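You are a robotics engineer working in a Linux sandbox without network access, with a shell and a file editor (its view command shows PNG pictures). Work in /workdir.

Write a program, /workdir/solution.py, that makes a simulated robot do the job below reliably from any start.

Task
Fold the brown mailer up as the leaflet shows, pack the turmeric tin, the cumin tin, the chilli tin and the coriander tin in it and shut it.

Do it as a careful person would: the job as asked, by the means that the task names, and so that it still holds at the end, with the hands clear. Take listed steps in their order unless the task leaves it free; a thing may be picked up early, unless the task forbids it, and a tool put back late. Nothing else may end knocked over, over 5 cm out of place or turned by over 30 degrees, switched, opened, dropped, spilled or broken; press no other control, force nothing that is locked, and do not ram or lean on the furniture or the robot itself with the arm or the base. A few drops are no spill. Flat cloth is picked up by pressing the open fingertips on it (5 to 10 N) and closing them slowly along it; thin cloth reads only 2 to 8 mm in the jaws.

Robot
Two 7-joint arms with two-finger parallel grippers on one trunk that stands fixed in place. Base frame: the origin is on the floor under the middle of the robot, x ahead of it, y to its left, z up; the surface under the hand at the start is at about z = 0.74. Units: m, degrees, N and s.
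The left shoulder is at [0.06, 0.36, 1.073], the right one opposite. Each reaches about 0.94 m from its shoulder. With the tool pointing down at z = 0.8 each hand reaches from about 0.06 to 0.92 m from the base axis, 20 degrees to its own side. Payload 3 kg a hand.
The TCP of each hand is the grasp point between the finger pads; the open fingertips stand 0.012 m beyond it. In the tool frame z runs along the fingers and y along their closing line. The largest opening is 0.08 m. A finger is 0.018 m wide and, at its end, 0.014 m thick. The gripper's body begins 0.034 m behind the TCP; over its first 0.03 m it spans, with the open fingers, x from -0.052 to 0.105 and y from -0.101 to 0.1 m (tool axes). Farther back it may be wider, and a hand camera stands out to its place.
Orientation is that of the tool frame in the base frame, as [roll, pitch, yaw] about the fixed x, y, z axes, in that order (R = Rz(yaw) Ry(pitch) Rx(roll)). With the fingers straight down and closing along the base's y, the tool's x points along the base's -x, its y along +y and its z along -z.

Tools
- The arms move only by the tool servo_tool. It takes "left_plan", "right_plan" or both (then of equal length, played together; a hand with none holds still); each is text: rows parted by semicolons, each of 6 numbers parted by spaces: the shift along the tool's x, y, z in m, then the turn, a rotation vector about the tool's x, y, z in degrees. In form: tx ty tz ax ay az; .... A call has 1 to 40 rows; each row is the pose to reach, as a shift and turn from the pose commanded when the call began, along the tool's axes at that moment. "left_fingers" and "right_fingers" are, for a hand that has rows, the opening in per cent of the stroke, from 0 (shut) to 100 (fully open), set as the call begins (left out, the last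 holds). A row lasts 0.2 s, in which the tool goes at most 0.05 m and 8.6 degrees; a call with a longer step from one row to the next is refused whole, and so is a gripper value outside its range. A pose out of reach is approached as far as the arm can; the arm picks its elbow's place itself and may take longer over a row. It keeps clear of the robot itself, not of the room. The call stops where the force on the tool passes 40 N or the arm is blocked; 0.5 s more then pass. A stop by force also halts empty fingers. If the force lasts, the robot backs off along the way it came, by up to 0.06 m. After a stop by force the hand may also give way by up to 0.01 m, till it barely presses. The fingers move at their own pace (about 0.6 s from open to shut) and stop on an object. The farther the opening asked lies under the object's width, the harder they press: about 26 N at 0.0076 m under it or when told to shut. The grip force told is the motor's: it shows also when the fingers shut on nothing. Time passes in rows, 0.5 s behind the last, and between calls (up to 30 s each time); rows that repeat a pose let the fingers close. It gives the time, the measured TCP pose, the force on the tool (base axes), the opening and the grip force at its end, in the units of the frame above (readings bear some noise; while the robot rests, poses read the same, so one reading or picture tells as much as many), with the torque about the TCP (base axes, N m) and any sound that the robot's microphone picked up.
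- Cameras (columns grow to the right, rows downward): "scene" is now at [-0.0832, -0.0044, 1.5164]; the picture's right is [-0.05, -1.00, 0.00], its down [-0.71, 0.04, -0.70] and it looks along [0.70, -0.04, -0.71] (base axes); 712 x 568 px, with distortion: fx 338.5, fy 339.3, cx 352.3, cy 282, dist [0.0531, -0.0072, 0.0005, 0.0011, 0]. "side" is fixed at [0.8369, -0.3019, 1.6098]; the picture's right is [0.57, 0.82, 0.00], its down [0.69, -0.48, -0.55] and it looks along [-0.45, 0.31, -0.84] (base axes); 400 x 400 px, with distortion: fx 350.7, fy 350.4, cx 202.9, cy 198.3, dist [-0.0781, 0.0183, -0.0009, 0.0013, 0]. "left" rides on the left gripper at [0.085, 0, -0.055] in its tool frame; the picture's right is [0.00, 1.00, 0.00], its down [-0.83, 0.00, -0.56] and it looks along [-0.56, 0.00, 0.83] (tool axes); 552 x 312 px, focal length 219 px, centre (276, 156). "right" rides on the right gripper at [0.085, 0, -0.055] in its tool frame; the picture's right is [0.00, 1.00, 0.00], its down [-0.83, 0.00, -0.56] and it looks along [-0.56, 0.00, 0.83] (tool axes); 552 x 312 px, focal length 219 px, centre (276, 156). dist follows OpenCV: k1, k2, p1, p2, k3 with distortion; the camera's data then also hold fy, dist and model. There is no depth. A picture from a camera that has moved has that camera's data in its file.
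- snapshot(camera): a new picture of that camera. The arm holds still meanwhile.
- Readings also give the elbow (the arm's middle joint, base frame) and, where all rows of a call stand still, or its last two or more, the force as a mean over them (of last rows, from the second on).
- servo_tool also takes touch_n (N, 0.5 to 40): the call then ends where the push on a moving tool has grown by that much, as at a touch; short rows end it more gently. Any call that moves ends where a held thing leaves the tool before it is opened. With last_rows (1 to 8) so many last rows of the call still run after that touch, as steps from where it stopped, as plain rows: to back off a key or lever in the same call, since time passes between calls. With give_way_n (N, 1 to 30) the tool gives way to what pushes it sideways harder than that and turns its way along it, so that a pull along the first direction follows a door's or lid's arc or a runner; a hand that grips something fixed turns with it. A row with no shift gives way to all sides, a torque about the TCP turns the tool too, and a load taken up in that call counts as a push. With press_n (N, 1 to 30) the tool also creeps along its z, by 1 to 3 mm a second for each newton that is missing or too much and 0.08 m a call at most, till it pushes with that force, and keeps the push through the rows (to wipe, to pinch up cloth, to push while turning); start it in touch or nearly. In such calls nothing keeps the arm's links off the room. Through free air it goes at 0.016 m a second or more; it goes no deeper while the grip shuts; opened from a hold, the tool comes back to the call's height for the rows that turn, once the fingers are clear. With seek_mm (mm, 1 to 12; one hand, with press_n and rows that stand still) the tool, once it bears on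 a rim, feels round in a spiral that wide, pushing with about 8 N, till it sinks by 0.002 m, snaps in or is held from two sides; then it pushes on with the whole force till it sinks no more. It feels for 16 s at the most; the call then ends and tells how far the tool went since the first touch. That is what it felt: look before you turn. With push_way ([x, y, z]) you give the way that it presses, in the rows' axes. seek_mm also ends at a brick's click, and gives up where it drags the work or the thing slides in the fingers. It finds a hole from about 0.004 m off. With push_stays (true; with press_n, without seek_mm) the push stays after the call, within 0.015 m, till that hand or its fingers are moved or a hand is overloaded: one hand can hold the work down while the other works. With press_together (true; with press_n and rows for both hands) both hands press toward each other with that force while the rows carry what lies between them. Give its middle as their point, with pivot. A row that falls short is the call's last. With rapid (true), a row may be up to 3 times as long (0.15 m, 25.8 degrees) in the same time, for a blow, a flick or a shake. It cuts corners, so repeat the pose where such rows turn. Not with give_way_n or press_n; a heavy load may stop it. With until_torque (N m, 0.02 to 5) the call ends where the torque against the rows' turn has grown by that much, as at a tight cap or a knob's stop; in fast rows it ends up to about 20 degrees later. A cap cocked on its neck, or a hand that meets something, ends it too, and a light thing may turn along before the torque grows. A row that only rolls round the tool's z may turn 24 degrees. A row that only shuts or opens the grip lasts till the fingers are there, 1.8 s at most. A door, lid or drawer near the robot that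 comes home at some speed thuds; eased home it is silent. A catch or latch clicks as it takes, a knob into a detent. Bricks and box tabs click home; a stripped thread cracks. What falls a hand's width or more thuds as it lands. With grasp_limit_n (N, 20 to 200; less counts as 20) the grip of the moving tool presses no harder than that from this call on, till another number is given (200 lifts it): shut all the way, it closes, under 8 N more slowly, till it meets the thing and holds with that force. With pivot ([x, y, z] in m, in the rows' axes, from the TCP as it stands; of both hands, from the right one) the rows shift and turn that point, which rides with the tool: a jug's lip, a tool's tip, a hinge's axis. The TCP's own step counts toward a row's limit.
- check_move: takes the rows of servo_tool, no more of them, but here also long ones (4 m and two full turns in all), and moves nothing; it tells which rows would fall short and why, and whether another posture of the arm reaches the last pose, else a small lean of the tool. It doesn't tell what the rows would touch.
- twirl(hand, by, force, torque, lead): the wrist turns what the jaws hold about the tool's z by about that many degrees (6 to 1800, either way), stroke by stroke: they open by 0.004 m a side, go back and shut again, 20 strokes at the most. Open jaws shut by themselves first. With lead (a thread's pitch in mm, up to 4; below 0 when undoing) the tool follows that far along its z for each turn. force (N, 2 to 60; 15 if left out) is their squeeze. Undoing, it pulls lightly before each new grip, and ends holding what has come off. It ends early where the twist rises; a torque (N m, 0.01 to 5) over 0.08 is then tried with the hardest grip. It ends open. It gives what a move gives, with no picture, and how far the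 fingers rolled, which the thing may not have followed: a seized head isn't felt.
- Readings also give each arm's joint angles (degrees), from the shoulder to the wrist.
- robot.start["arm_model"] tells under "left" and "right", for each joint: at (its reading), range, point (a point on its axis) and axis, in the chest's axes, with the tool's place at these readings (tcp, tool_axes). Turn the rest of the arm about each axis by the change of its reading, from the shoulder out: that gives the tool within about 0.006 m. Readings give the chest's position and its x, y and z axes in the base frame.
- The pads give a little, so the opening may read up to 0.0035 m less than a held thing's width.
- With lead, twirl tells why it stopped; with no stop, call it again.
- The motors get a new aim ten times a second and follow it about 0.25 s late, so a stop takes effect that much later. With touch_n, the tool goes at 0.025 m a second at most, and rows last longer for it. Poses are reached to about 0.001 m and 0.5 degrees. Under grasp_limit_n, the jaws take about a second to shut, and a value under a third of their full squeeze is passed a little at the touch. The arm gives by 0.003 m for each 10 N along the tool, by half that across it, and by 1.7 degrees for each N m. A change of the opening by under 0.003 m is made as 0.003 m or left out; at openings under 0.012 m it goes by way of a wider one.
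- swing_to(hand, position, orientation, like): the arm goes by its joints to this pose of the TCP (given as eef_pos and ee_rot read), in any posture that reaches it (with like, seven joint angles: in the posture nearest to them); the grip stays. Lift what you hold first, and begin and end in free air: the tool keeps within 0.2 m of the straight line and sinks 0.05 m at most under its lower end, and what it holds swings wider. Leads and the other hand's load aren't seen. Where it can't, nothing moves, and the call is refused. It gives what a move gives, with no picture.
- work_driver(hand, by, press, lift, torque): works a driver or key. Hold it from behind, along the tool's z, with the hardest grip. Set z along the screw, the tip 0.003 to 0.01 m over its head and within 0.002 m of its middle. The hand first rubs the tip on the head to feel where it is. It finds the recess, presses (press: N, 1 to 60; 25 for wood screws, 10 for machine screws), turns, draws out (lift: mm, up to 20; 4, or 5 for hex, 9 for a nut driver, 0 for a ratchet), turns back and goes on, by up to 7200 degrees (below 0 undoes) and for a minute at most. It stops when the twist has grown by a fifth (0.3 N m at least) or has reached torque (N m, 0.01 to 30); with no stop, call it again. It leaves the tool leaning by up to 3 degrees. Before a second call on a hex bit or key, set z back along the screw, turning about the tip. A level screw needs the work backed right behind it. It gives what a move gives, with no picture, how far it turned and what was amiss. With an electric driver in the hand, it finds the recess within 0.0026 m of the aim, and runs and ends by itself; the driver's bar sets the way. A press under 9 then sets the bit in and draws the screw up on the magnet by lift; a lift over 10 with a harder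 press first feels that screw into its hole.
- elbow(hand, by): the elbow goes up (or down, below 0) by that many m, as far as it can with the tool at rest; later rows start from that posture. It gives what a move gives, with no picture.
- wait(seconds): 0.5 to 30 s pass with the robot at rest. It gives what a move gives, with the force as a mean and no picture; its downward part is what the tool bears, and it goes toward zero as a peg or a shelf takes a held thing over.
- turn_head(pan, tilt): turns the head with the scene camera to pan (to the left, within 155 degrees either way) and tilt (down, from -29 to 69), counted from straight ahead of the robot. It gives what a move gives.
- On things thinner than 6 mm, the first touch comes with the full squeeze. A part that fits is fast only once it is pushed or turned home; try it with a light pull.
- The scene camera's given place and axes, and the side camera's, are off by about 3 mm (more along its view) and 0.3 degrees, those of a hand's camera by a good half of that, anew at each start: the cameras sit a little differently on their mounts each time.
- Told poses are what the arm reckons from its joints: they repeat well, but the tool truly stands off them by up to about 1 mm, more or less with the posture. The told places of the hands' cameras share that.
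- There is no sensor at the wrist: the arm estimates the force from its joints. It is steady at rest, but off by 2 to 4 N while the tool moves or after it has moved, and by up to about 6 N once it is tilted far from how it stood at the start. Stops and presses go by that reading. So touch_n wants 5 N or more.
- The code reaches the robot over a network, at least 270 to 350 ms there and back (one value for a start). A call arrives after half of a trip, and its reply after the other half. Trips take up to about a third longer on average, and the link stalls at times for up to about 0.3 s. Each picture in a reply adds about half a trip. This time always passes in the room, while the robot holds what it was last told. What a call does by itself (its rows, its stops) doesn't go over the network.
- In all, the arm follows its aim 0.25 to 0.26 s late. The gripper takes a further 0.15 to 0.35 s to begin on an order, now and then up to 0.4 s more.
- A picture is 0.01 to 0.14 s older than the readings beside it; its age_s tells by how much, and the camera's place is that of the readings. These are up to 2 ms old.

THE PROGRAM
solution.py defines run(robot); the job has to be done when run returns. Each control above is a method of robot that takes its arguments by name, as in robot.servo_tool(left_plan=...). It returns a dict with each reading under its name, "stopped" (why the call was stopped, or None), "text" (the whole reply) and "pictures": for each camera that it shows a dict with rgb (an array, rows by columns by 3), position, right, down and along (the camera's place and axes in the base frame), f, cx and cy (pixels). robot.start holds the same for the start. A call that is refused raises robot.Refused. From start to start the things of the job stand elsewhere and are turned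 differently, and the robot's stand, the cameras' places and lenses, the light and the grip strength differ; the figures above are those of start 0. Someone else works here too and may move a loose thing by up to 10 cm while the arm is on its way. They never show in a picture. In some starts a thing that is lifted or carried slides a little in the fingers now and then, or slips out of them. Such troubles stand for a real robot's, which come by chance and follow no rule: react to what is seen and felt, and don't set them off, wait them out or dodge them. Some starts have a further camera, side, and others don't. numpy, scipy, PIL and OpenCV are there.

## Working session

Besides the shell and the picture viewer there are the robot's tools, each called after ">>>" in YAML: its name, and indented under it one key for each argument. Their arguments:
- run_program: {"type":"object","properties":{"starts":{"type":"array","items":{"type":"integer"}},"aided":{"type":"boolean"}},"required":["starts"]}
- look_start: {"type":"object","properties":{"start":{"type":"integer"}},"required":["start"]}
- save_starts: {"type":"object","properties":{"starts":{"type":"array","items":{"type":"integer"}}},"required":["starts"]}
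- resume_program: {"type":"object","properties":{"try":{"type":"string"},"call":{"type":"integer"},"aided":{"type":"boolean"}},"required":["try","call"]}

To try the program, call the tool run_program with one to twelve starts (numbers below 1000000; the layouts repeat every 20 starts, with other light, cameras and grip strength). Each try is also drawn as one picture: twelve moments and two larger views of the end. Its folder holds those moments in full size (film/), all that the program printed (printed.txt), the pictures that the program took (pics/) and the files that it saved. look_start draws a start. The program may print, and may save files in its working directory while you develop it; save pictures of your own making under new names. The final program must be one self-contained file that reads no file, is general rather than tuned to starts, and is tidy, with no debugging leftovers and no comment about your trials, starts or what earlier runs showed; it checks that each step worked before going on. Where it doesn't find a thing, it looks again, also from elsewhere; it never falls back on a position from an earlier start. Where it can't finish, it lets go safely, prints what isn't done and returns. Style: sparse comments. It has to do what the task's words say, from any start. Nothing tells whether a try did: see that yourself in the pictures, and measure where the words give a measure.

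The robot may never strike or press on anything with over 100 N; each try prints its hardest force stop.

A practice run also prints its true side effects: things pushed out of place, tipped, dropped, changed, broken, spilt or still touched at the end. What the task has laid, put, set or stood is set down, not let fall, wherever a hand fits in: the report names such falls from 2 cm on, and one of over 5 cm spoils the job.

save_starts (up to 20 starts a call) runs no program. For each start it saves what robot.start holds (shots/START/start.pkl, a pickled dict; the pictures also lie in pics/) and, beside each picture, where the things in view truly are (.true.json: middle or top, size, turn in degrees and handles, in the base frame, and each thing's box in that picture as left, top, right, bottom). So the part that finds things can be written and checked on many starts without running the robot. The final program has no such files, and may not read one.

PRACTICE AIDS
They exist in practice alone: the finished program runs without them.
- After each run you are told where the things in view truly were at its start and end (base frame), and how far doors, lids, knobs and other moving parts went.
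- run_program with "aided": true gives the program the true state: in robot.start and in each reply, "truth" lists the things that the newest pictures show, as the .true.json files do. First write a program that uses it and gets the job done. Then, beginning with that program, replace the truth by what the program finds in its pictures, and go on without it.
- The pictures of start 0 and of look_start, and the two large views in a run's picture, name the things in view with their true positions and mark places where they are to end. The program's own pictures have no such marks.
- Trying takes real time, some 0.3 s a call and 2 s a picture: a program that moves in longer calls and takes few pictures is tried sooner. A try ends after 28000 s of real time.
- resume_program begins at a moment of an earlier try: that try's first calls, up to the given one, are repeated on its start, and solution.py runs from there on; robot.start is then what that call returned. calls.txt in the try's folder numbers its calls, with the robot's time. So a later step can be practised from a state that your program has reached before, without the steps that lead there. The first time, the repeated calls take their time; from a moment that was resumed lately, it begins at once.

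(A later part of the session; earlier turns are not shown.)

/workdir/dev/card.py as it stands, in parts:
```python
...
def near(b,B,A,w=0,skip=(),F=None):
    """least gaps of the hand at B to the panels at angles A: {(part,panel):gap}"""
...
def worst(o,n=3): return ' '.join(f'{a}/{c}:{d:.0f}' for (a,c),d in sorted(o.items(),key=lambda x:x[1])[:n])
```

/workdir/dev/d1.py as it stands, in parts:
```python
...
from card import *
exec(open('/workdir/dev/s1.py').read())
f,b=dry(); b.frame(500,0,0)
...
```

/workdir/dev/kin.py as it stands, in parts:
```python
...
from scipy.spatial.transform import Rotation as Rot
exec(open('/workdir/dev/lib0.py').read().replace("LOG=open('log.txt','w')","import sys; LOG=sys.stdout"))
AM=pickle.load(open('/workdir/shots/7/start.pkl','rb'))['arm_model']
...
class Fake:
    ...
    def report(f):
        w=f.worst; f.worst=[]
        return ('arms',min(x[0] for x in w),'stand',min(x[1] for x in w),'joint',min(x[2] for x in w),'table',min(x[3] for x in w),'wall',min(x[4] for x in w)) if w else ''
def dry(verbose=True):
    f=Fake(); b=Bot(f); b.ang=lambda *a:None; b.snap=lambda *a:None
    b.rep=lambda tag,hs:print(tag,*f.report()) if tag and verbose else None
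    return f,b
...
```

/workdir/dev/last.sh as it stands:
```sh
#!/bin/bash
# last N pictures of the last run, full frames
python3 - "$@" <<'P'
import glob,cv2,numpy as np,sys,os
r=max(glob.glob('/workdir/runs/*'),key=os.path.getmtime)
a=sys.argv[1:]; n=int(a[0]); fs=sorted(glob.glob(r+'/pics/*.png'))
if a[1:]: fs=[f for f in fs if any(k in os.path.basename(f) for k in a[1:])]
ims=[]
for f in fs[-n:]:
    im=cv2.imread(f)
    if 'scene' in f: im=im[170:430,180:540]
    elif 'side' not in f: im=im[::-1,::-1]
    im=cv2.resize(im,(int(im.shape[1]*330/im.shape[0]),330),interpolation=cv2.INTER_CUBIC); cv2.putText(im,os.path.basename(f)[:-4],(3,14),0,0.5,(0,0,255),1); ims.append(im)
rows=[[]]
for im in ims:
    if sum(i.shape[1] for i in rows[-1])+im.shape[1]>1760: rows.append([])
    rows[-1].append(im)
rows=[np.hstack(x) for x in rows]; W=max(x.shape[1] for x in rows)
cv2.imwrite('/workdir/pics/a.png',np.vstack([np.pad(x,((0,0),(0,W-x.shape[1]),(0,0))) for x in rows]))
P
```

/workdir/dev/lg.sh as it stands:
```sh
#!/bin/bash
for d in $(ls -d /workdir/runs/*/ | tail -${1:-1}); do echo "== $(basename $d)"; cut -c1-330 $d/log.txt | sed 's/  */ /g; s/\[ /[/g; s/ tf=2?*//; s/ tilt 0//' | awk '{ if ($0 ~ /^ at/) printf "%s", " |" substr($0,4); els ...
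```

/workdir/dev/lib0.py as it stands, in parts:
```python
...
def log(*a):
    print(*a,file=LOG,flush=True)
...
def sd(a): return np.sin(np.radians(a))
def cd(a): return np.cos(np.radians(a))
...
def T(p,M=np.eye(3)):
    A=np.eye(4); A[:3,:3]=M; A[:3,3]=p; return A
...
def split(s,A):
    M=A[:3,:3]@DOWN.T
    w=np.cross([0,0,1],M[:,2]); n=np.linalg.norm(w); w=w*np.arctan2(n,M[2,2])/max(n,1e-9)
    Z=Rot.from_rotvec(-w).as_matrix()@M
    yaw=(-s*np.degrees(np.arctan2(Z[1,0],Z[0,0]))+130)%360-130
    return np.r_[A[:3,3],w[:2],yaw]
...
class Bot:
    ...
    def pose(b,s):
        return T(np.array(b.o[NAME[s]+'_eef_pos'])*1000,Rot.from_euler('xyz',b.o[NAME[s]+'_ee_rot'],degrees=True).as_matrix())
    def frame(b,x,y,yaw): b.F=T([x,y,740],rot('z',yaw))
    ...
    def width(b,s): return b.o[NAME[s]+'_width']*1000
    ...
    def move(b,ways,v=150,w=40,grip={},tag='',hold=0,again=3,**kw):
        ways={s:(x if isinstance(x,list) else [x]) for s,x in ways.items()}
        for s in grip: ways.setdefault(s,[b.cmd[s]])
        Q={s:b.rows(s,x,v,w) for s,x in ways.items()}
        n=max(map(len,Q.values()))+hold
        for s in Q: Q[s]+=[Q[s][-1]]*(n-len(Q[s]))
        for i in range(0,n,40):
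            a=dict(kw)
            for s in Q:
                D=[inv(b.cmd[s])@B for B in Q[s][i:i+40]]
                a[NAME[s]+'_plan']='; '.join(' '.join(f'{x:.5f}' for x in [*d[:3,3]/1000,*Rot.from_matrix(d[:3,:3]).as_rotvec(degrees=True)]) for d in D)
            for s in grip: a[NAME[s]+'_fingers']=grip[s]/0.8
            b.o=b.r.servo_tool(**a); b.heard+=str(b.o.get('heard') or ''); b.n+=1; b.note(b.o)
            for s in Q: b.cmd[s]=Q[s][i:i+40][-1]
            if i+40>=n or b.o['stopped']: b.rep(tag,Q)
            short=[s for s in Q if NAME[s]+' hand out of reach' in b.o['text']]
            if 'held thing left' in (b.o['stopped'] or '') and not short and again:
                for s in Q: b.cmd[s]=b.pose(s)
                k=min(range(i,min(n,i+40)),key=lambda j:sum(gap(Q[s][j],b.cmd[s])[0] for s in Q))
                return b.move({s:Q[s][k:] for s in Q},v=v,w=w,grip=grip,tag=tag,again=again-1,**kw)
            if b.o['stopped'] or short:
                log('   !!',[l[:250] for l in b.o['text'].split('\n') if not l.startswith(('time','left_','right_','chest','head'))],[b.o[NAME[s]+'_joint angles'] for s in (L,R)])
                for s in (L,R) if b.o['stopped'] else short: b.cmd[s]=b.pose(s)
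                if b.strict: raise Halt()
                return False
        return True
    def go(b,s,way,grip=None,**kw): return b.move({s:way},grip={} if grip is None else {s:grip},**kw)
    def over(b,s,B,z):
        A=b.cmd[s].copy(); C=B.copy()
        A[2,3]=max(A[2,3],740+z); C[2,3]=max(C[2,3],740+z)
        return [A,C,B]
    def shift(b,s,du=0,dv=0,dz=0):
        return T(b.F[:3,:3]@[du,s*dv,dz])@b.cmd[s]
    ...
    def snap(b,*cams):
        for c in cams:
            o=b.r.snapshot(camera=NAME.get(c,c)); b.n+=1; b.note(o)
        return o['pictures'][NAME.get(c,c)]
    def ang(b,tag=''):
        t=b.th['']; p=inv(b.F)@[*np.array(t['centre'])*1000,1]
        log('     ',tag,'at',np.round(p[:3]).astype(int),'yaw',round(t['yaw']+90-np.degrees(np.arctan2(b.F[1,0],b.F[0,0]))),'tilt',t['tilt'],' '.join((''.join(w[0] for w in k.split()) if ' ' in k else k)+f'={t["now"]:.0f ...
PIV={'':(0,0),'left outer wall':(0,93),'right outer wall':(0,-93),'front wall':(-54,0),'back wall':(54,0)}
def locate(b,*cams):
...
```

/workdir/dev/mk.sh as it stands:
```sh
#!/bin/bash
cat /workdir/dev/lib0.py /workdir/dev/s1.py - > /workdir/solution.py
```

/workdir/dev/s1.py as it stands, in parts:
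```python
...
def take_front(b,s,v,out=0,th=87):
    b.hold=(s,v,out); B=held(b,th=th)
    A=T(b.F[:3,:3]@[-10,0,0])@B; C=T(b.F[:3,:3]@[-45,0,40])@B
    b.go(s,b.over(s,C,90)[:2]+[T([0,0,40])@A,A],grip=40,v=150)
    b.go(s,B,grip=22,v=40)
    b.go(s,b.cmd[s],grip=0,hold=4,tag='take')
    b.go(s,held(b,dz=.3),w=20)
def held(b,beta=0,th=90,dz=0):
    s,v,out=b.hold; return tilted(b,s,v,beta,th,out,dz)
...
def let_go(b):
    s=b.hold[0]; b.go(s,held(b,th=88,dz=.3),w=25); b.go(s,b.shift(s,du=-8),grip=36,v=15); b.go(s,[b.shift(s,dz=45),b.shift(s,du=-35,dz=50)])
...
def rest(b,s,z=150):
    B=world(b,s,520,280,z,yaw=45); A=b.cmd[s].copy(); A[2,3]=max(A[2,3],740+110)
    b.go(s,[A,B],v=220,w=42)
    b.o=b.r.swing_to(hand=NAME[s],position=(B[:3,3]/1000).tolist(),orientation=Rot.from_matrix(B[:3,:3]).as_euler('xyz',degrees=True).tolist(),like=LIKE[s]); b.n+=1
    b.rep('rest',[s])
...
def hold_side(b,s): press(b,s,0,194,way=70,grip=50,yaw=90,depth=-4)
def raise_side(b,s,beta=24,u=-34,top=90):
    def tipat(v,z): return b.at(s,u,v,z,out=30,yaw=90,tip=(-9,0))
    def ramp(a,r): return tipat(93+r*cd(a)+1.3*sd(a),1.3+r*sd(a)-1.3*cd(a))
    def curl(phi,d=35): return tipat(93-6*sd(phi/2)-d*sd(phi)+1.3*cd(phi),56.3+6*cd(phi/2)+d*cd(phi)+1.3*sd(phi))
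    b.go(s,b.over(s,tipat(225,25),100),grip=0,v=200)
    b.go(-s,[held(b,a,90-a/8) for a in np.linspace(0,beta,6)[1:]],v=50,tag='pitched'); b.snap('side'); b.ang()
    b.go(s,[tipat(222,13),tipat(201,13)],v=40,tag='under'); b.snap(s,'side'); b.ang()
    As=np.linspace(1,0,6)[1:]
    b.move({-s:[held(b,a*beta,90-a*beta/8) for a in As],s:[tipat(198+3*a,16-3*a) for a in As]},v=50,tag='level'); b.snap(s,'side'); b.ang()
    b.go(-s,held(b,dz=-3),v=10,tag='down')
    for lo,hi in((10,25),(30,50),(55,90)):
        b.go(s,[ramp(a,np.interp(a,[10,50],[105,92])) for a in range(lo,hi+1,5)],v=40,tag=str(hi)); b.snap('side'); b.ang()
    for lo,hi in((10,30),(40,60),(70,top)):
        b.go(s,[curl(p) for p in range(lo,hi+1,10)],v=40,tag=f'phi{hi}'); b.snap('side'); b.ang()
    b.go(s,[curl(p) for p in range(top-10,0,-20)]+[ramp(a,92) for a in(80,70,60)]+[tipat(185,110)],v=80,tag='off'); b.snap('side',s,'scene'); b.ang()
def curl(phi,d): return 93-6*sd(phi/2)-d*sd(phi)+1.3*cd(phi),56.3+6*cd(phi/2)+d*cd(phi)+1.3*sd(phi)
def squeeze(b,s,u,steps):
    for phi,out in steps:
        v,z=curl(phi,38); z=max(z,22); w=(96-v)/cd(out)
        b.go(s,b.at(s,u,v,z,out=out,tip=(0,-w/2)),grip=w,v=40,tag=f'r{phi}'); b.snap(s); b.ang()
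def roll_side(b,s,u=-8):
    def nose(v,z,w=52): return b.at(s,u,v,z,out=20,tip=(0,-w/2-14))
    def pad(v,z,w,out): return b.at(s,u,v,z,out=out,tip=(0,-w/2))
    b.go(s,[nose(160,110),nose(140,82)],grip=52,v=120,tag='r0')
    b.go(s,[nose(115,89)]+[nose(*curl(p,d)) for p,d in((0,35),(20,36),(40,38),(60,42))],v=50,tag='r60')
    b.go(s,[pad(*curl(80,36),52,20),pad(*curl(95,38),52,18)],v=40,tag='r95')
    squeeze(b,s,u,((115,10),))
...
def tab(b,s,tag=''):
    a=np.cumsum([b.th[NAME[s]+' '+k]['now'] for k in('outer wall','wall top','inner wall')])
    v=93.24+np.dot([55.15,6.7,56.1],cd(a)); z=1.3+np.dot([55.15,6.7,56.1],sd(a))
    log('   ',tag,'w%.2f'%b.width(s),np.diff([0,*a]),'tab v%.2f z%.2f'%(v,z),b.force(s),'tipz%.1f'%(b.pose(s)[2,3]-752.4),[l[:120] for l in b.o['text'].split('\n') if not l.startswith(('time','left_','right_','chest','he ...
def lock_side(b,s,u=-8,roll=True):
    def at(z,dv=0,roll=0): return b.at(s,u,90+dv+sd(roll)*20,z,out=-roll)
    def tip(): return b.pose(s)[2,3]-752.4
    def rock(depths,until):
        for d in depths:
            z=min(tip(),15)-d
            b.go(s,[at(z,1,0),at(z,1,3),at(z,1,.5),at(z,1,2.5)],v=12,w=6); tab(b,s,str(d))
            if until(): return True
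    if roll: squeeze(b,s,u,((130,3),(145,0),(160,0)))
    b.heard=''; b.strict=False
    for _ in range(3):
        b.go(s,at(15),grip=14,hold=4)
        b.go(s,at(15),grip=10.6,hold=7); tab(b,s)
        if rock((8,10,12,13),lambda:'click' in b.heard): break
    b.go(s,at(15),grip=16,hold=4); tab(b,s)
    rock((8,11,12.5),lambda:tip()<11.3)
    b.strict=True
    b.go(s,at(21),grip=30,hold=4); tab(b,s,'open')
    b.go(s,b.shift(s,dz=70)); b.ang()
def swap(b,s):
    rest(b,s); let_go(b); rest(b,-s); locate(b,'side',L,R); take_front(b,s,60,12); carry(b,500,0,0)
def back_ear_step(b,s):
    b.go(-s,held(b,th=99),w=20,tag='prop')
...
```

```bash
cd /workdir
python3 - <<'E'
s=open('dev/s1.py').read()
a=s.index('def raise_side('); c=s.index('def curl(phi,d)')
s=s[:a]+'''def touch(b,s,p,n,**k):
    t=b.at(s,0,0,0,**k)[:3,:3].T@b.F[:3,:3]@(np.array(n)*[1,s,1])
    return b.at(s,*(np.array(p)+np.array(n)*(9*abs(t[0])+14*abs(t[1])+1.3)),**k)
def side_arc(b,s,a):
    f=lambda lo,hi:np.interp(a,[45,75],[lo,hi]); r=np.interp(a,[10,50],[105,94])
    return touch(b,s,(-34,93+r*cd(a),1.3+r*sd(a)),(0,sd(a),-cd(a)),out=30,yaw=f(90,45)) if a>45 else b.at(s,-34,93+r*cd(a)+1.3*sd(a),1.3+r*sd(a)-1.3*cd(a),out=30,yaw=90,tip=(-9,0))
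def side_arc(b,s,a):
    yaw=np.interp(a,[45,75],[90,45]); r=np.interp(a,[10,50],[105,94])
    B=b.at(s,-34,93+r*cd(a)+1.3*sd(a),1.3+r*sd(a)-1.3*cd(a),out=30,yaw=yaw)
    return T(b.F[:3,:3]@np.array([0,s*cd(30),-sd(30)])*(9*sd(yaw)+14*cd(yaw)))@B
def side_curl(b,s,phi,d=38):
    return touch(b,s,(-34,93-6.7*sd(phi/2)-d*sd(phi),56.4+6.7*cd(phi/2)+d*cd(phi)),(0,cd(phi),sd(phi)),out=np.interp(phi,[0,90],[30,15]),yaw=45)
def raise_side(b,s,beta=22,u=-34,top=90):
    def tipat(v,z): return b.at(s,u,v,z,out=30,yaw=90,tip=(-9,0))
    b.go(s,b.over(s,tipat(225,25),100),grip=0,v=200)
    b.go(-s,[held(b,a,90-a/8) for a in np.linspace(0,beta,6)[1:]],v=50)
    b.go(s,[tipat(222,13),tipat(201,13)],v=40)
    As=np.linspace(1,0,6)[1:]
    b.move({-s:[held(b,a*beta,90-a*beta/8) for a in As],s:[tipat(198+3*a,16-3*a) for a in As]},v=50,tag='level'); b.snap(s,'side'); b.ang()
    b.go(-s,held(b,dz=-3),v=10)
    for lo,hi in((10,50),(55,90)):
        b.go(s,[side_arc(b,s,a) for a in range(lo,hi+1,5)],v=40,tag=str(hi)); b.ang()
    for lo,hi in((10,50),(60,top)):
        b.go(s,[side_curl(b,s,p) for p in range(lo,hi+1,10)],v=40,tag=f'phi{hi}'); b.ang()
    b.go(s,[side_curl(b,s,p) for p in range(top-10,0,-20)]+[side_arc(b,s,a) for a in(85,75,60)]+[tipat(185,110)],v=80,tag='off'); b.snap('side',s); b.ang()
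'''+s[c:]
a=s.index('def lock_side('); c=s.index('def swap(')
s=s[:a]+'''def lock_side(b,s,u=-8,roll=True):
    def at(z,dv=0,roll=0): return b.at(s,u,90+dv+sd(roll)*20,z,out=-roll)
    def tip(): return b.pose(s)[2,3]-752.4
    def rock(depths,until):
        for d in depths:
            z=(tip() if b.width(s)<10 else min(tip(),13.5))-d
            b.go(s,[at(z,1,0),at(z,1,3),at(z,1,.5),at(z,1,2.5)],v=10,w=6); tab(b,s,str(d))
            if until(): return True
    if roll: squeeze(b,s,u,((130,3),(145,0),(160,0)))
    b.heard=''; b.strict=False
    for _ in range(3):
        b.go(s,at(22),grip=0,hold=6); tab(b,s,'pinch')
        if rock((7,),lambda:'click' in b.heard): break
        b.go(s,at(tip())); b.go(s,b.cmd[s],grip=10.6,hold=10); tab(b,s)
        if rock((7,10,12,13),lambda:'click' in b.heard): break
        b.go(s,at(tip())); b.go(s,b.cmd[s],grip=16,hold=3); b.go(s,at(22))
    b.go(s,at(tip())); b.go(s,b.cmd[s],grip=16,hold=4); tab(b,s)
    rock((8,11,12.5),lambda:tip()<11.3)
    b.strict=True
    b.go(s,at(21),grip=30,hold=4); tab(b,s,'open')
    b.go(s,b.shift(s,dz=70)); b.ang()
'''+s[c:]
s=s.replace(""",[l[:120] for l in b.o['text'].split('\\n') if not l.startswith(('time','left_','right_','chest','head','right joints','left joints'))][:3])""",")")
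s=s.replace("b.go(s,b.at(s,u,v,z,out=out,tip=(0,-w/2)),grip=w,v=40,tag=f'r{phi}'); b.snap(s); b.ang()","b.go(s,b.at(s,u,v,z,out=out,tip=(0,-w/2)),grip=w,v=40)")
open('dev/s1.py','w').write(s)
s=open('dev/lib0.py').read()
s=s.replace("""log('   !!',[l[:250] for l in b.o['text'].split('\\n') if not l.startswith(('time','left_','right_','chest','head'))],[b.o[NAME[s]+'_joint angles'] for s in (L,R)])""","""log('   !!',[l[:150] for l in b.o['text'].split('\\n') if not l.startswith(('time','left','right','chest','head','stop'))])""")
s=s.replace("for k,t in sorted(b.th.items()) if abs(t.get('now',0))>1.4","for k,t in sorted(b.th.items()) if abs(t.get('now',0))>2.4 and (abs(t['now']-b.seen.get(k,0))>1.5 or tag)")
s=s.replace("    def ang(b,tag=''):\n","    def ang(b,tag=''):\n        b.ang1(tag); b.seen.update({k:t['now'] for k,t in b.th.items() if 'now' in t and abs(t['now']-b.seen.get(k,0))>1.5})\n    def ang1(b,tag=''):\n").replace("b.heard=''","b.heard=''; b.seen={}")
open('dev/lib0.py','w').write(s)
E
cd dev; python3 - <<'E'
import sys; sys.path.insert(0,'.')
from card import *
exec(open('s1.py').read())
f,b=dry(False); b.frame(500,0,0)
for a in(45,55,65,75,90):
    print(a,worst(near(b,side_arc(b,L,a),dict(fw=90,bw=91,lid=2,lfe=88,lbe=85,low=a),skip=('liw',)),4))
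for p in(10,30,50,70,90):
    print(p,worst(near(b,side_curl(b,L,p),dict(fw=90,bw=91,lid=2,lfe=88,lbe=85,low=90,lwt=p*.7,liw=p*.3)),4))
for s in(L,R):
    f,b=dry(False); b.frame(500,0,0); rest(b,L); rest(b,R); take_front(b,-s,60,12); f.report(); raise_side(b,s); print(f.report()); roll_side(b,s); print(f.report())
E
```

```text
45 body/liw:26 f+/lwt:33 f-/lwt:33 box/liw:37
55 body/liw:24 f-/lwt:32 box/liw:32 f+/lwt:32
65 body/liw:24 f-/lwt:32 f+/lwt:32 box/liw:32
75 body/liw:25 f-/lwt:31 f+/lwt:31 box/liw:33
90 body/liw:28 f+/lwt:28 f-/lwt:28 f+/low:33
10 f-/liw:1 f+/liw:8 body/llw:31 box/llw:37
30 f-/liw:2 f+/liw:7 body/llw:16 f+/lwt:31
50 f-/liw:1 body/llw:3 f+/liw:5 f+/lwt:25
70 body/llw:-2 f-/liw:2 f+/liw:2 f-/fw:21
90 body/llw:-3 f+/liw:3 f-/liw:5 f-/fw:11
('arms', (31, 'body', 'box'), 'stand', 212, 'joint', (24, 4, 'l'), 'table', (10, 'cam'), 'wall', 112)
('arms', (26, 'body', 'box'), 'stand', 252, 'joint', (24, 4, 'l'), 'table', (67, 'body'), 'wall', 112)
('arms', (31, 'box', 'body'), 'stand', 212, 'joint', (25, 4, 'r'), 'table', (10, 'cam'), 'wall', 80)
('arms', (26, 'box', 'body'), 'stand', 252, 'joint', (26, 4, 'r'), 'table', (67, 'body'), 'wall', 94)
```

```bash
cd /workdir; sed -i 's/out=np.interp(phi,\[0,90\],\[30,15\]),yaw=45)/out=np.interp(phi,[0,90],[30,15]),yaw=np.interp(phi,[0,50],[45,28]))/' dev/s1.py; cd dev; python3 - <<'E'
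import sys; sys.path.insert(0,'.')
from card import *
exec(open('s1.py').read())
f,b=dry(False); b.frame(500,0,0)
for p in(10,30,50,70,90):
    print(p,worst(near(b,side_curl(b,L,p),dict(fw=90,bw=91,lid=2,lfe=88,lbe=85,low=90,lwt=p*.7,liw=p*.3)),5))
for s in(L,R):
    f,b=dry(False); b.frame(500,0,0); rest(b,L); rest(b,R); take_front(b,-s,60,12); f.report(); raise_side(b,s); print(f.report())
E
cd ..; sed -n '288,298p' runs/053_start8/calls.txt
```

```text
10 f-/liw:1 f+/liw:9 body/llw:35 box/llw:35 f+/lwt:38
30 f-/liw:1 f+/liw:8 body/llw:30 box/lid:30 box/llw:30
50 f-/liw:1 f+/liw:5 f+/lwt:25 box/lid:27 box/tf:27
70 f-/liw:2 f+/liw:2 f+/lwt:20 f-/fw:22 f+/fw:22
90 f+/liw:3 f-/liw:6 f-/fw:13 f+/fw:14 f+/lwt:20
('arms', (13, 'body', 'box'), 'stand', 212, 'joint', (24, 4, 'l'), 'table', (10, 'cam'), 'wall', 112)
('arms', (13, 'box', 'body'), 'stand', 212, 'joint', (25, 4, 'r'), 'table', (10, 'cam'), 'wall', 80)
288 570.8 s snapshot
289 571.3 s snapshot
290 571.9 s snapshot
291 575.9 s servo_tool
292 577.2 s servo_tool
293 579.5 s servo_tool
294 580.6 s servo_tool
295 581.9 s servo_tool
296 585.5 s servo_tool
297 587.8 s servo_tool
298 588.1 s snapshot
```

```bash
cd /workdir; sed -i 's/\[0,50\],\[45,28\]/[0,50],[45,33]/' dev/s1.py; dev/mk.sh <<'E'
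def main(b):
    b.frame(500,0,0); b.hold=(R,60,12)
    raise_side(b,L); roll_side(b,L); b.snap(L); b.ang()
    let_go(b); rest(b,R); b.ang()
    lock_side(b,L)
    rest(b,L); locate(b,'scene','side',L,R)
E
```

```text
(no output)
```

>>> resume_program:
  try: "053_start8"
  call: 295
  aided: true

```text
start 8: the program ran to its end; ended at 622 s after 19 calls; force stops 1, the hardest at 42 N; side effects: kit front is still touched; kit left roll is still touched; kit left inner is still touched; picture: runs/054_start8/film.png
truly, at the start (base frame, m): brown mailer middle [0.36, -0.059, 0.741], turned -74.0 degrees; turmeric tin middle [0.498, 0.28, 0.753], turned 157.0 degrees; brown mailer inside top [0.363, -0.058, 0.743], turned -74.0 degrees; cumin tin middle [0.472, 0.191, 0.753], turned 104.0 degrees; chilli tin middle [0.506, -0.215, 0.753], turned -12.0 degrees; coriander tin middle [0.645, -0.335, 0.753], turned -128.0 degrees; brown mailer left lid wing middle [0.488, 0.083, 0.741], turned to 0.0 degrees (shut 90.0, open 0.0); brown mailer left back ear middle [0.406, 0.072, 0.741], turned to 0.0 degrees (shut 90.0, open 0.0); brown mailer tuck flap middle [0.589, 0.005, 0.741], turned to -0.0 degrees (shut 90.0, open 0.0); brown mailer right inner wall middle [0.409, -0.235, 0.741], turned to 0.0 degrees (shut 90.0, open 0.0); leaflet middle [0.735, -0.014, 0.887], turned -89.0 degrees; brown mailer lid middle [0.515, -0.016, 0.741], turned to -0.0 degrees (shut 90.0, open 0.0); brown mailer left inner wall middle [0.311, 0.116, 0.741], turned to 0.0 degrees (shut 90.0, open 0.0); brown mailer right wall top middle [0.401, -0.205, 0.741], turned to 0.0 degrees (shut 90.0, open 0.0); brown mailer left wall top middle [0.319,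 0.087, 0.741], turned to 0.0 degrees (shut 90.0, open 0.0); brown mailer right back ear middle [0.467, -0.147, 0.741], turned to 0.0 degrees (shut 90.0, open 0.0)
truly, at the end (base frame, m): brown mailer middle [0.502, -0.001, 0.742], turned -90.0 degrees; turmeric tin middle [0.609, 0.29, 0.753], turned -158.0 degrees; brown mailer inside top [0.506, -0.001, 0.743], turned -90.0 degrees; cumin tin middle [0.609, 0.37, 0.753], turned 119.0 degrees; chilli tin middle [0.58, -0.29, 0.753], turned -27.0 degrees; coriander tin middle [0.645, -0.335, 0.753], turned -128.0 degrees; brown mailer left inner wall middle [0.502, 0.077, 0.804], turned to 2.7 degrees (shut 90.0, open 0.0); brown mailer left wall top middle [0.502, 0.106, 0.795], turned to 88.4 degrees (shut 90.0, open 0.0); brown mailer left outer wall middle [0.502, 0.101, 0.768], turned to 71.9 degrees (shut 90.0, open 0.0); brown mailer left front ear middle [0.471, 0.09, 0.768], turned to 88.1 degrees (shut 90.0, open 0.0); brown mailer right wall top middle [0.502, -0.091, 0.797], turned to 91.1 degrees (shut 90.0, open 0.0); brown mailer right inner wall middle [0.502, -0.087, 0.769], turned to 88.2 degrees (shut 90.0, open 0.0); brown mailer left back ear middle [0.533, 0.09, 0.769], turned to 87.3 degrees (shut 90.0, open 0.0); brown mailer front wall middle [0.448, -0.001, 0.769], turned to 89.8 degrees (shut 90.0, open 0.0); brown mailer right outer wall middle [0.502, -0.095, 0.769], turned to 89.5 degrees (shut 90.0, open 0.0); brown mailer left lid wing middle [0.559, 0.101, 0.85], turned to 0.2 degrees (shut 90.0, open 0.0)
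truly, parts that move: brown mailer left lid wing turns from 90 (shut) to 0 (open) degrees: 0 at the start, 0 to 0.2 on the way, 0.2 at the end; brown mailer left back ear turns from 90 (shut) to 0 (open) degrees: 0 at the start, 0 to 90 on the way, 87.3 at the end; brown mailer tuck flap turns from 90 (shut) to 0 (open) degrees: -0 at the start, -0 to 2.4 on the way, 1.5 at the end; brown mailer right inner wall turns from 90 (shut) to 0 (open) degrees: 0 at the start, 0 to 110 on the way, 88.2 at the end; brown mailer lid turns from 90 (shut) to 0 (open) degrees: -0 at the start, -0 to 5 on the way, 1.2 at the end; brown mailer left inner wall turns from 90 (shut) to 0 (open) degrees: 0 at the start, 0 to 12.7 on the way, 2.7 at the end; brown mailer right wall top turns from 90 (shut) to 0 (open) degrees: 0 at the start, 0 to 92.6 on the way, 91.1 at the end; brown mailer left wall top turns from 90 (shut) to 0 (open) degrees: 0 at the start, -0.1 to 88.7 on the way, 88.4 at the end
```

```bash
cd /workdir; dev/lg.sh | cut -c1-200; dev/last.sh 4
```

```text
== 054_start8

[4] level t=591 r F[0 -2 0] w2.9 l F[-1 4 1] w0.0  | [1 -1 3] yaw 0 bw=90 fw=90 lfe=87 liw=6 low=8 lwt=6 rfe=90 riw=88 row=90 rwt=91
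[8] 50 t=598 l F[-2 3 1] w0.0  | [1 -1 2] yaw 0 lbe=81 liw=9 low=40 lwt=15
[9] 90 t=601 l F[0 3 1] w0.0  | [1 -1 2] yaw 0 liw=6 low=83 lwt=11
[10] phi50 t=604 l F[-2 3 1] w0.0  | [2 -1 2] yaw 0 lfe=90 liw=13 low=90 lwt=34
[11] phi90 t=606 l F[-2 1 3] w0.0  | [1 -1 1] yaw 0 lbe=90 lwt=66
[12] off t=611 l F[-1 1 0] w0.0  | [1 0 2] yaw 0 bw=87 low=35 lwt=33
[15] r0 t=616 l F[0 4 2] w52.0 
[16] r60 t=619 l F[0 2 2] w52.3 
[17] r95 t=621 l F[0 1 4] w52.3 ERR[1.3 2.8 14.8] 1.2 stopped in row 5 (left hand): the force on the tool passed its limit a 
 !! []
HALT
```

```bash
cd /workdir; cat >> dev/s1.py <<'E'
def side_wall(b,s,beta=22,u=-8):
    def tipat(v,z): return b.at(s,-34,v,z,out=30,yaw=90,tip=(-9,0))
    def nose(v,z,w): return b.at(s,u,v,z,out=25,tip=(0,-w/2-14))
    def pad(v,z,w,out): return b.at(s,u,v,z,out=out,tip=(0,-w/2))
    b.go(s,b.over(s,tipat(225,25),100),grip=0,v=200)
    b.go(-s,[held(b,a,90-a/8) for a in np.linspace(0,beta,6)[1:]],v=50)
    b.go(s,[tipat(222,13),tipat(201,13)],v=40)
    As=np.linspace(1,0,6)[1:]
    b.move({-s:[held(b,a*beta,90-a*beta/8) for a in As],s:[tipat(198+3*a,16-3*a) for a in As]},v=50,tag='level'); b.snap(s,'side'); b.ang()
    b.go(-s,held(b,dz=-3),v=10)
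    b.go(s,[side_arc(b,s,a) for a in range(10,81,5)],v=40,tag='80'); b.ang()
    b.go(s,nose(98,86,0),v=40,w=30,tag='up'); b.ang()
    b.go(s,nose(*curl(35,42),72),grip=72,v=20,hold=3,tag='open'); b.ang()
    b.go(s,[nose(*curl(60,42),72)],v=40,tag='r60'); b.ang()
    b.go(s,[pad(*curl(80,36),72,25)],v=40,tag='r80'); b.ang()
    b.go(s,[pad(*curl(90,38),58,20)],grip=58,v=40,tag='r90'); b.ang()
    squeeze(b,s,u,((100,16),(115,10))); b.ang()
E
dev/mk.sh <<'E'
def main(b):
    b.frame(500,0,0); b.hold=(R,60,12)
    side_wall(b,L); b.snap(L); b.ang()
    let_go(b); rest(b,R); b.ang()
    lock_side(b,L)
    rest(b,L); locate(b,'scene','side',L,R)
E
```

```text
(no output)
```

>>> resume_program:
  try: "053_start8"
  call: 295
  aided: true

```text
start 8: the program ran to its end; ended at 659 s after 41 calls; force stops 1, the hardest at 45 N; side effects: none; picture: runs/055_start8/film.png
truly, at the start (base frame, m): brown mailer middle [0.36, -0.059, 0.741], turned -74.0 degrees; turmeric tin middle [0.498, 0.28, 0.753], turned 157.0 degrees; brown mailer inside top [0.363, -0.058, 0.743], turned -74.0 degrees; cumin tin middle [0.472, 0.191, 0.753], turned 104.0 degrees; chilli tin middle [0.506, -0.215, 0.753], turned -12.0 degrees; coriander tin middle [0.645, -0.335, 0.753], turned -128.0 degrees; brown mailer left lid wing middle [0.488, 0.083, 0.741], turned to 0.0 degrees (shut 90.0, open 0.0); brown mailer left back ear middle [0.406, 0.072, 0.741], turned to 0.0 degrees (shut 90.0, open 0.0); brown mailer tuck flap middle [0.589, 0.005, 0.741], turned to -0.0 degrees (shut 90.0, open 0.0); brown mailer right inner wall middle [0.409, -0.235, 0.741], turned to 0.0 degrees (shut 90.0, open 0.0); leaflet middle [0.735, -0.014, 0.887], turned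 -89.0 degrees; brown mailer lid middle [0.515, -0.016, 0.741], turned to -0.0 degrees (shut 90.0, open 0.0); brown mailer left inner wall middle [0.311, 0.116, 0.741], turned to 0.0 degrees (shut 90.0, open 0.0); brown mailer right wall top middle [0.401, -0.205, 0.741], turned to 0.0 degrees (shut 90.0, open 0.0); brown mailer left wall top middle [0.319, 0.087, 0.741], turned to 0.0 degrees (shut 90.0, open 0.0); brown mailer right back ear middle [0.467, -0.147, 0.741], turned to 0.0 degrees (shut 90.0, open 0.0)
truly, at the end (base frame, m): brown mailer middle [0.499, 0.0, 0.741], turned -90.0 degrees; turmeric tin middle [0.609, 0.29, 0.753], turned -158.0 degrees; brown mailer inside top [0.503, 0.0, 0.743], turned -90.0 degrees; cumin tin middle [0.609, 0.37, 0.753], turned 119.0 degrees; chilli tin middle [0.58, -0.29, 0.753], turned -27.0 degrees; coriander tin middle [0.645, -0.335, 0.753], turned -128.0 degrees; brown mailer left lid wing middle [0.554, 0.102, 0.85], turned to 0.2 degrees (shut 90.0, open 0.0); brown mailer right lid wing middle [0.554, -0.102, 0.85], turned to -0.5 degrees (shut 90.0, open 0.0); brown mailer left wall top middle [0.499, 0.091, 0.796], turned to 91.9 degrees (shut 90.0, open 0.0); brown mailer right wall top middle [0.499, -0.09, 0.796], turned to 91.0 degrees (shut 90.0, open 0.0); brown mailer left outer wall middle [0.499, 0.094, 0.769], turned to 89.5 degrees (shut 90.0, open 0.0); brown mailer right outer wall middle [0.499, -0.093, 0.769], turned to 89.5 degrees (shut 90.0, open 0.0); brown mailer left back ear middle [0.53, 0.09, 0.768], turned to 89.5 degrees (shut 90.0, open 0.0); brown mailer right back ear middle [0.53, -0.09, 0.768], turned to 89.5 degrees (shut 90.0, open 0.0); brown mailer left inner wall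 middle [0.499, 0.087, 0.769], turned to 87.4 degrees (shut 90.0, open 0.0); brown mailer right inner wall middle [0.499, -0.086, 0.769], turned to 88.2 degrees (shut 90.0, open 0.0)
truly, parts that move: brown mailer left lid wing turns from 90 (shut) to 0 (open) degrees: 0 at the start, 0 to 0.2 on the way, 0.2 at the end; brown mailer left back ear turns from 90 (shut) to 0 (open) degrees: 0 at the start, 0 to 90.1 on the way, 89.5 at the end; brown mailer tuck flap turns from 90 (shut) to 0 (open) degrees: -0 at the start, -0 to 1.4 on the way, 1.4 at the end; brown mailer right inner wall turns from 90 (shut) to 0 (open) degrees: 0 at the start, 0 to 88.2 on the way, 88.2 at the end; brown mailer lid turns from 90 (shut) to 0 (open) degrees: -0 at the start, -0 to 1.2 on the way, 0.8 at the end; brown mailer left inner wall turns from 90 (shut) to 0 (open) degrees: 0 at the start, 0 to 105.6 on the way, 87.4 at the end; brown mailer right wall top turns from 90 (shut) to 0 (open) degrees: 0 at the start, 0 to 91.1 on the way, 91 at the end; brown mailer left wall top turns from 90 (shut) to 0 (open) degrees: 0 at the start, -0.1 to 98.8 on the way, 91.9 at the end
```

```bash
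cd /workdir; dev/lg.sh | cut -c1-200; dev/last.sh 4
```

```text
== 055_start8

[4] level t=591 r F[0 -2 1] w2.9 l F[-1 3 0] w0.0  | [1 -1 2] yaw 0 tilt 1 bw=90 fw=90 lbe=73 lfe=87 liw=5 low=8 lwt=6 rbe=90? rfe=90? riw=88? row=90 rwt=91
[8] 80 t=599 l F[-1 4 0] w0.0  | [2 -2 2] yaw 0 bw=87 lbe=87 low=73 lwt=10
[9] up t=602 l F[-2 2 2] w0.0  | [2 -2 2] yaw -1 liw=4 low=83 lwt=7
[10] open t=604 l F[-1 5 0] w72.0  | [1 -1 2] yaw 0 lbe=90 lfe=90 liw=13 low=90 lwt=19
[11] r60 t=606 l F[-1 4 1] w72.0  | [1 -1 2] yaw 0 lwt=43
[12] r80 t=607 l F[0 4 2] w72.3  | [1 -1 1] yaw 0 lwt=62
[13] r90 t=608 l F[0 2 2] w58.2  | [1 -1 2] yaw 0 liw=9 lwt=74 | [1 0 1] yaw 0 lwt=98 | [1 0 1] yaw 0 
[21] rest t=620 r F[0 -1 0] w35.9  | [-1 0 1] yaw 0 fw=88
 pinch w16.60 [90.4 79.2 87.1] tab v73.36 z3.06 [0.3 1.9 2.8] tipz23.9
[26] t=630 l F[0 1 6] w13.3 ERR[0.7 -1.3 17.6] 3.7 stopped in row 9 (left hand): the force on the tool passed its limit a 
 !! []
 7 w13.30 [89.9 72.5 99.6] tab v79.14 z2.92 [-0.3 1.3 5.7] tipz24.1
 w10.40 [89.6 79. 100.2] tab v85.88 z1.69 [0. 0.1 -0.8] tipz23.8
[29] t=638 l F[-4 2 12] w10.4 {'heard': 'click, click'}
 7 w10.40 [90.5 91.9 88.6] tab v87.04 z0.08 [-3.6 1.8 12.2] tipz11.3
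 w15.60 [89.5 91.4 87.8] tab v85.75 z0.26 [0.4 1.2 2.8] tipz11.5
 8 w15.60 [90.5 92.2 87.8] tab v86.56 z0.03 [-3.8 1.4 19.8] tipz11.3
 11 w15.60 [90.5 93. 87.4] tab v86.95 z-0.05 [-6.6 4. 25.7] tipz11.2
 open w29.40 [89.5 91.9 87.4] tab v85.85 z0.20 [0.6 -0.2 0.6] tipz20.5 | [-1 0 1] yaw 0 bw=89 liw=87 lwt=92
[37] rest t=656 l F[-1 0 -2] w29.4 
frame 499.0 0.3 0.0 | [0 0 1] yaw 0 
```

View /workdir/pics/a.png

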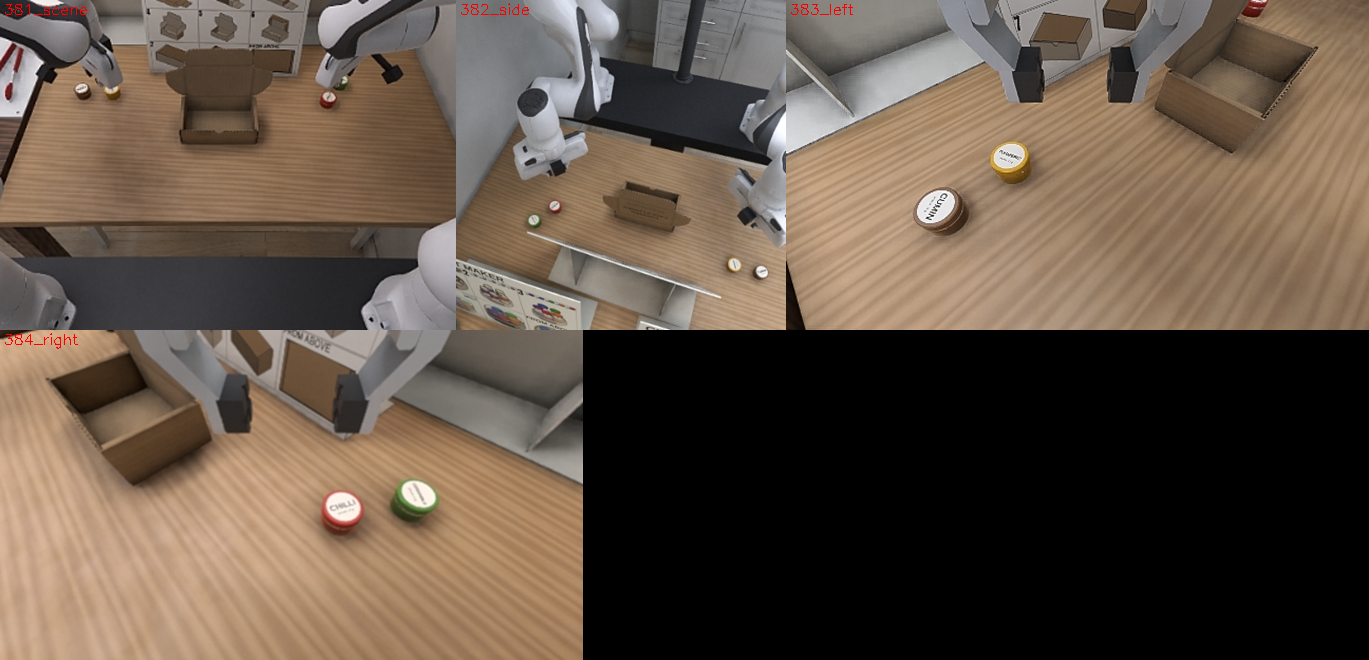

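```bash
cd /workdir
tail -2 runs/055_start8/calls.txt; python3 - <<'E'
import cv2
im=cv2.imread('/workdir/start0/pics/000_side.png'); 
import glob
fs=sorted(glob.glob('/workdir/runs/055_start8/pics/*scene*.png'))
im=cv2.imread(fs[-1]); c=im[120:250,270:450]; cv2.imwrite('/workdir/pics/b.png',cv2.resize(c,None,fx=5,fy=5,interpolation=cv2.INTER_CUBIC))
E
ls pics
```

```text
335 658.0 s snapshot
336 658.5 s snapshot
a.png
all0.png
all1.png
b.png
```

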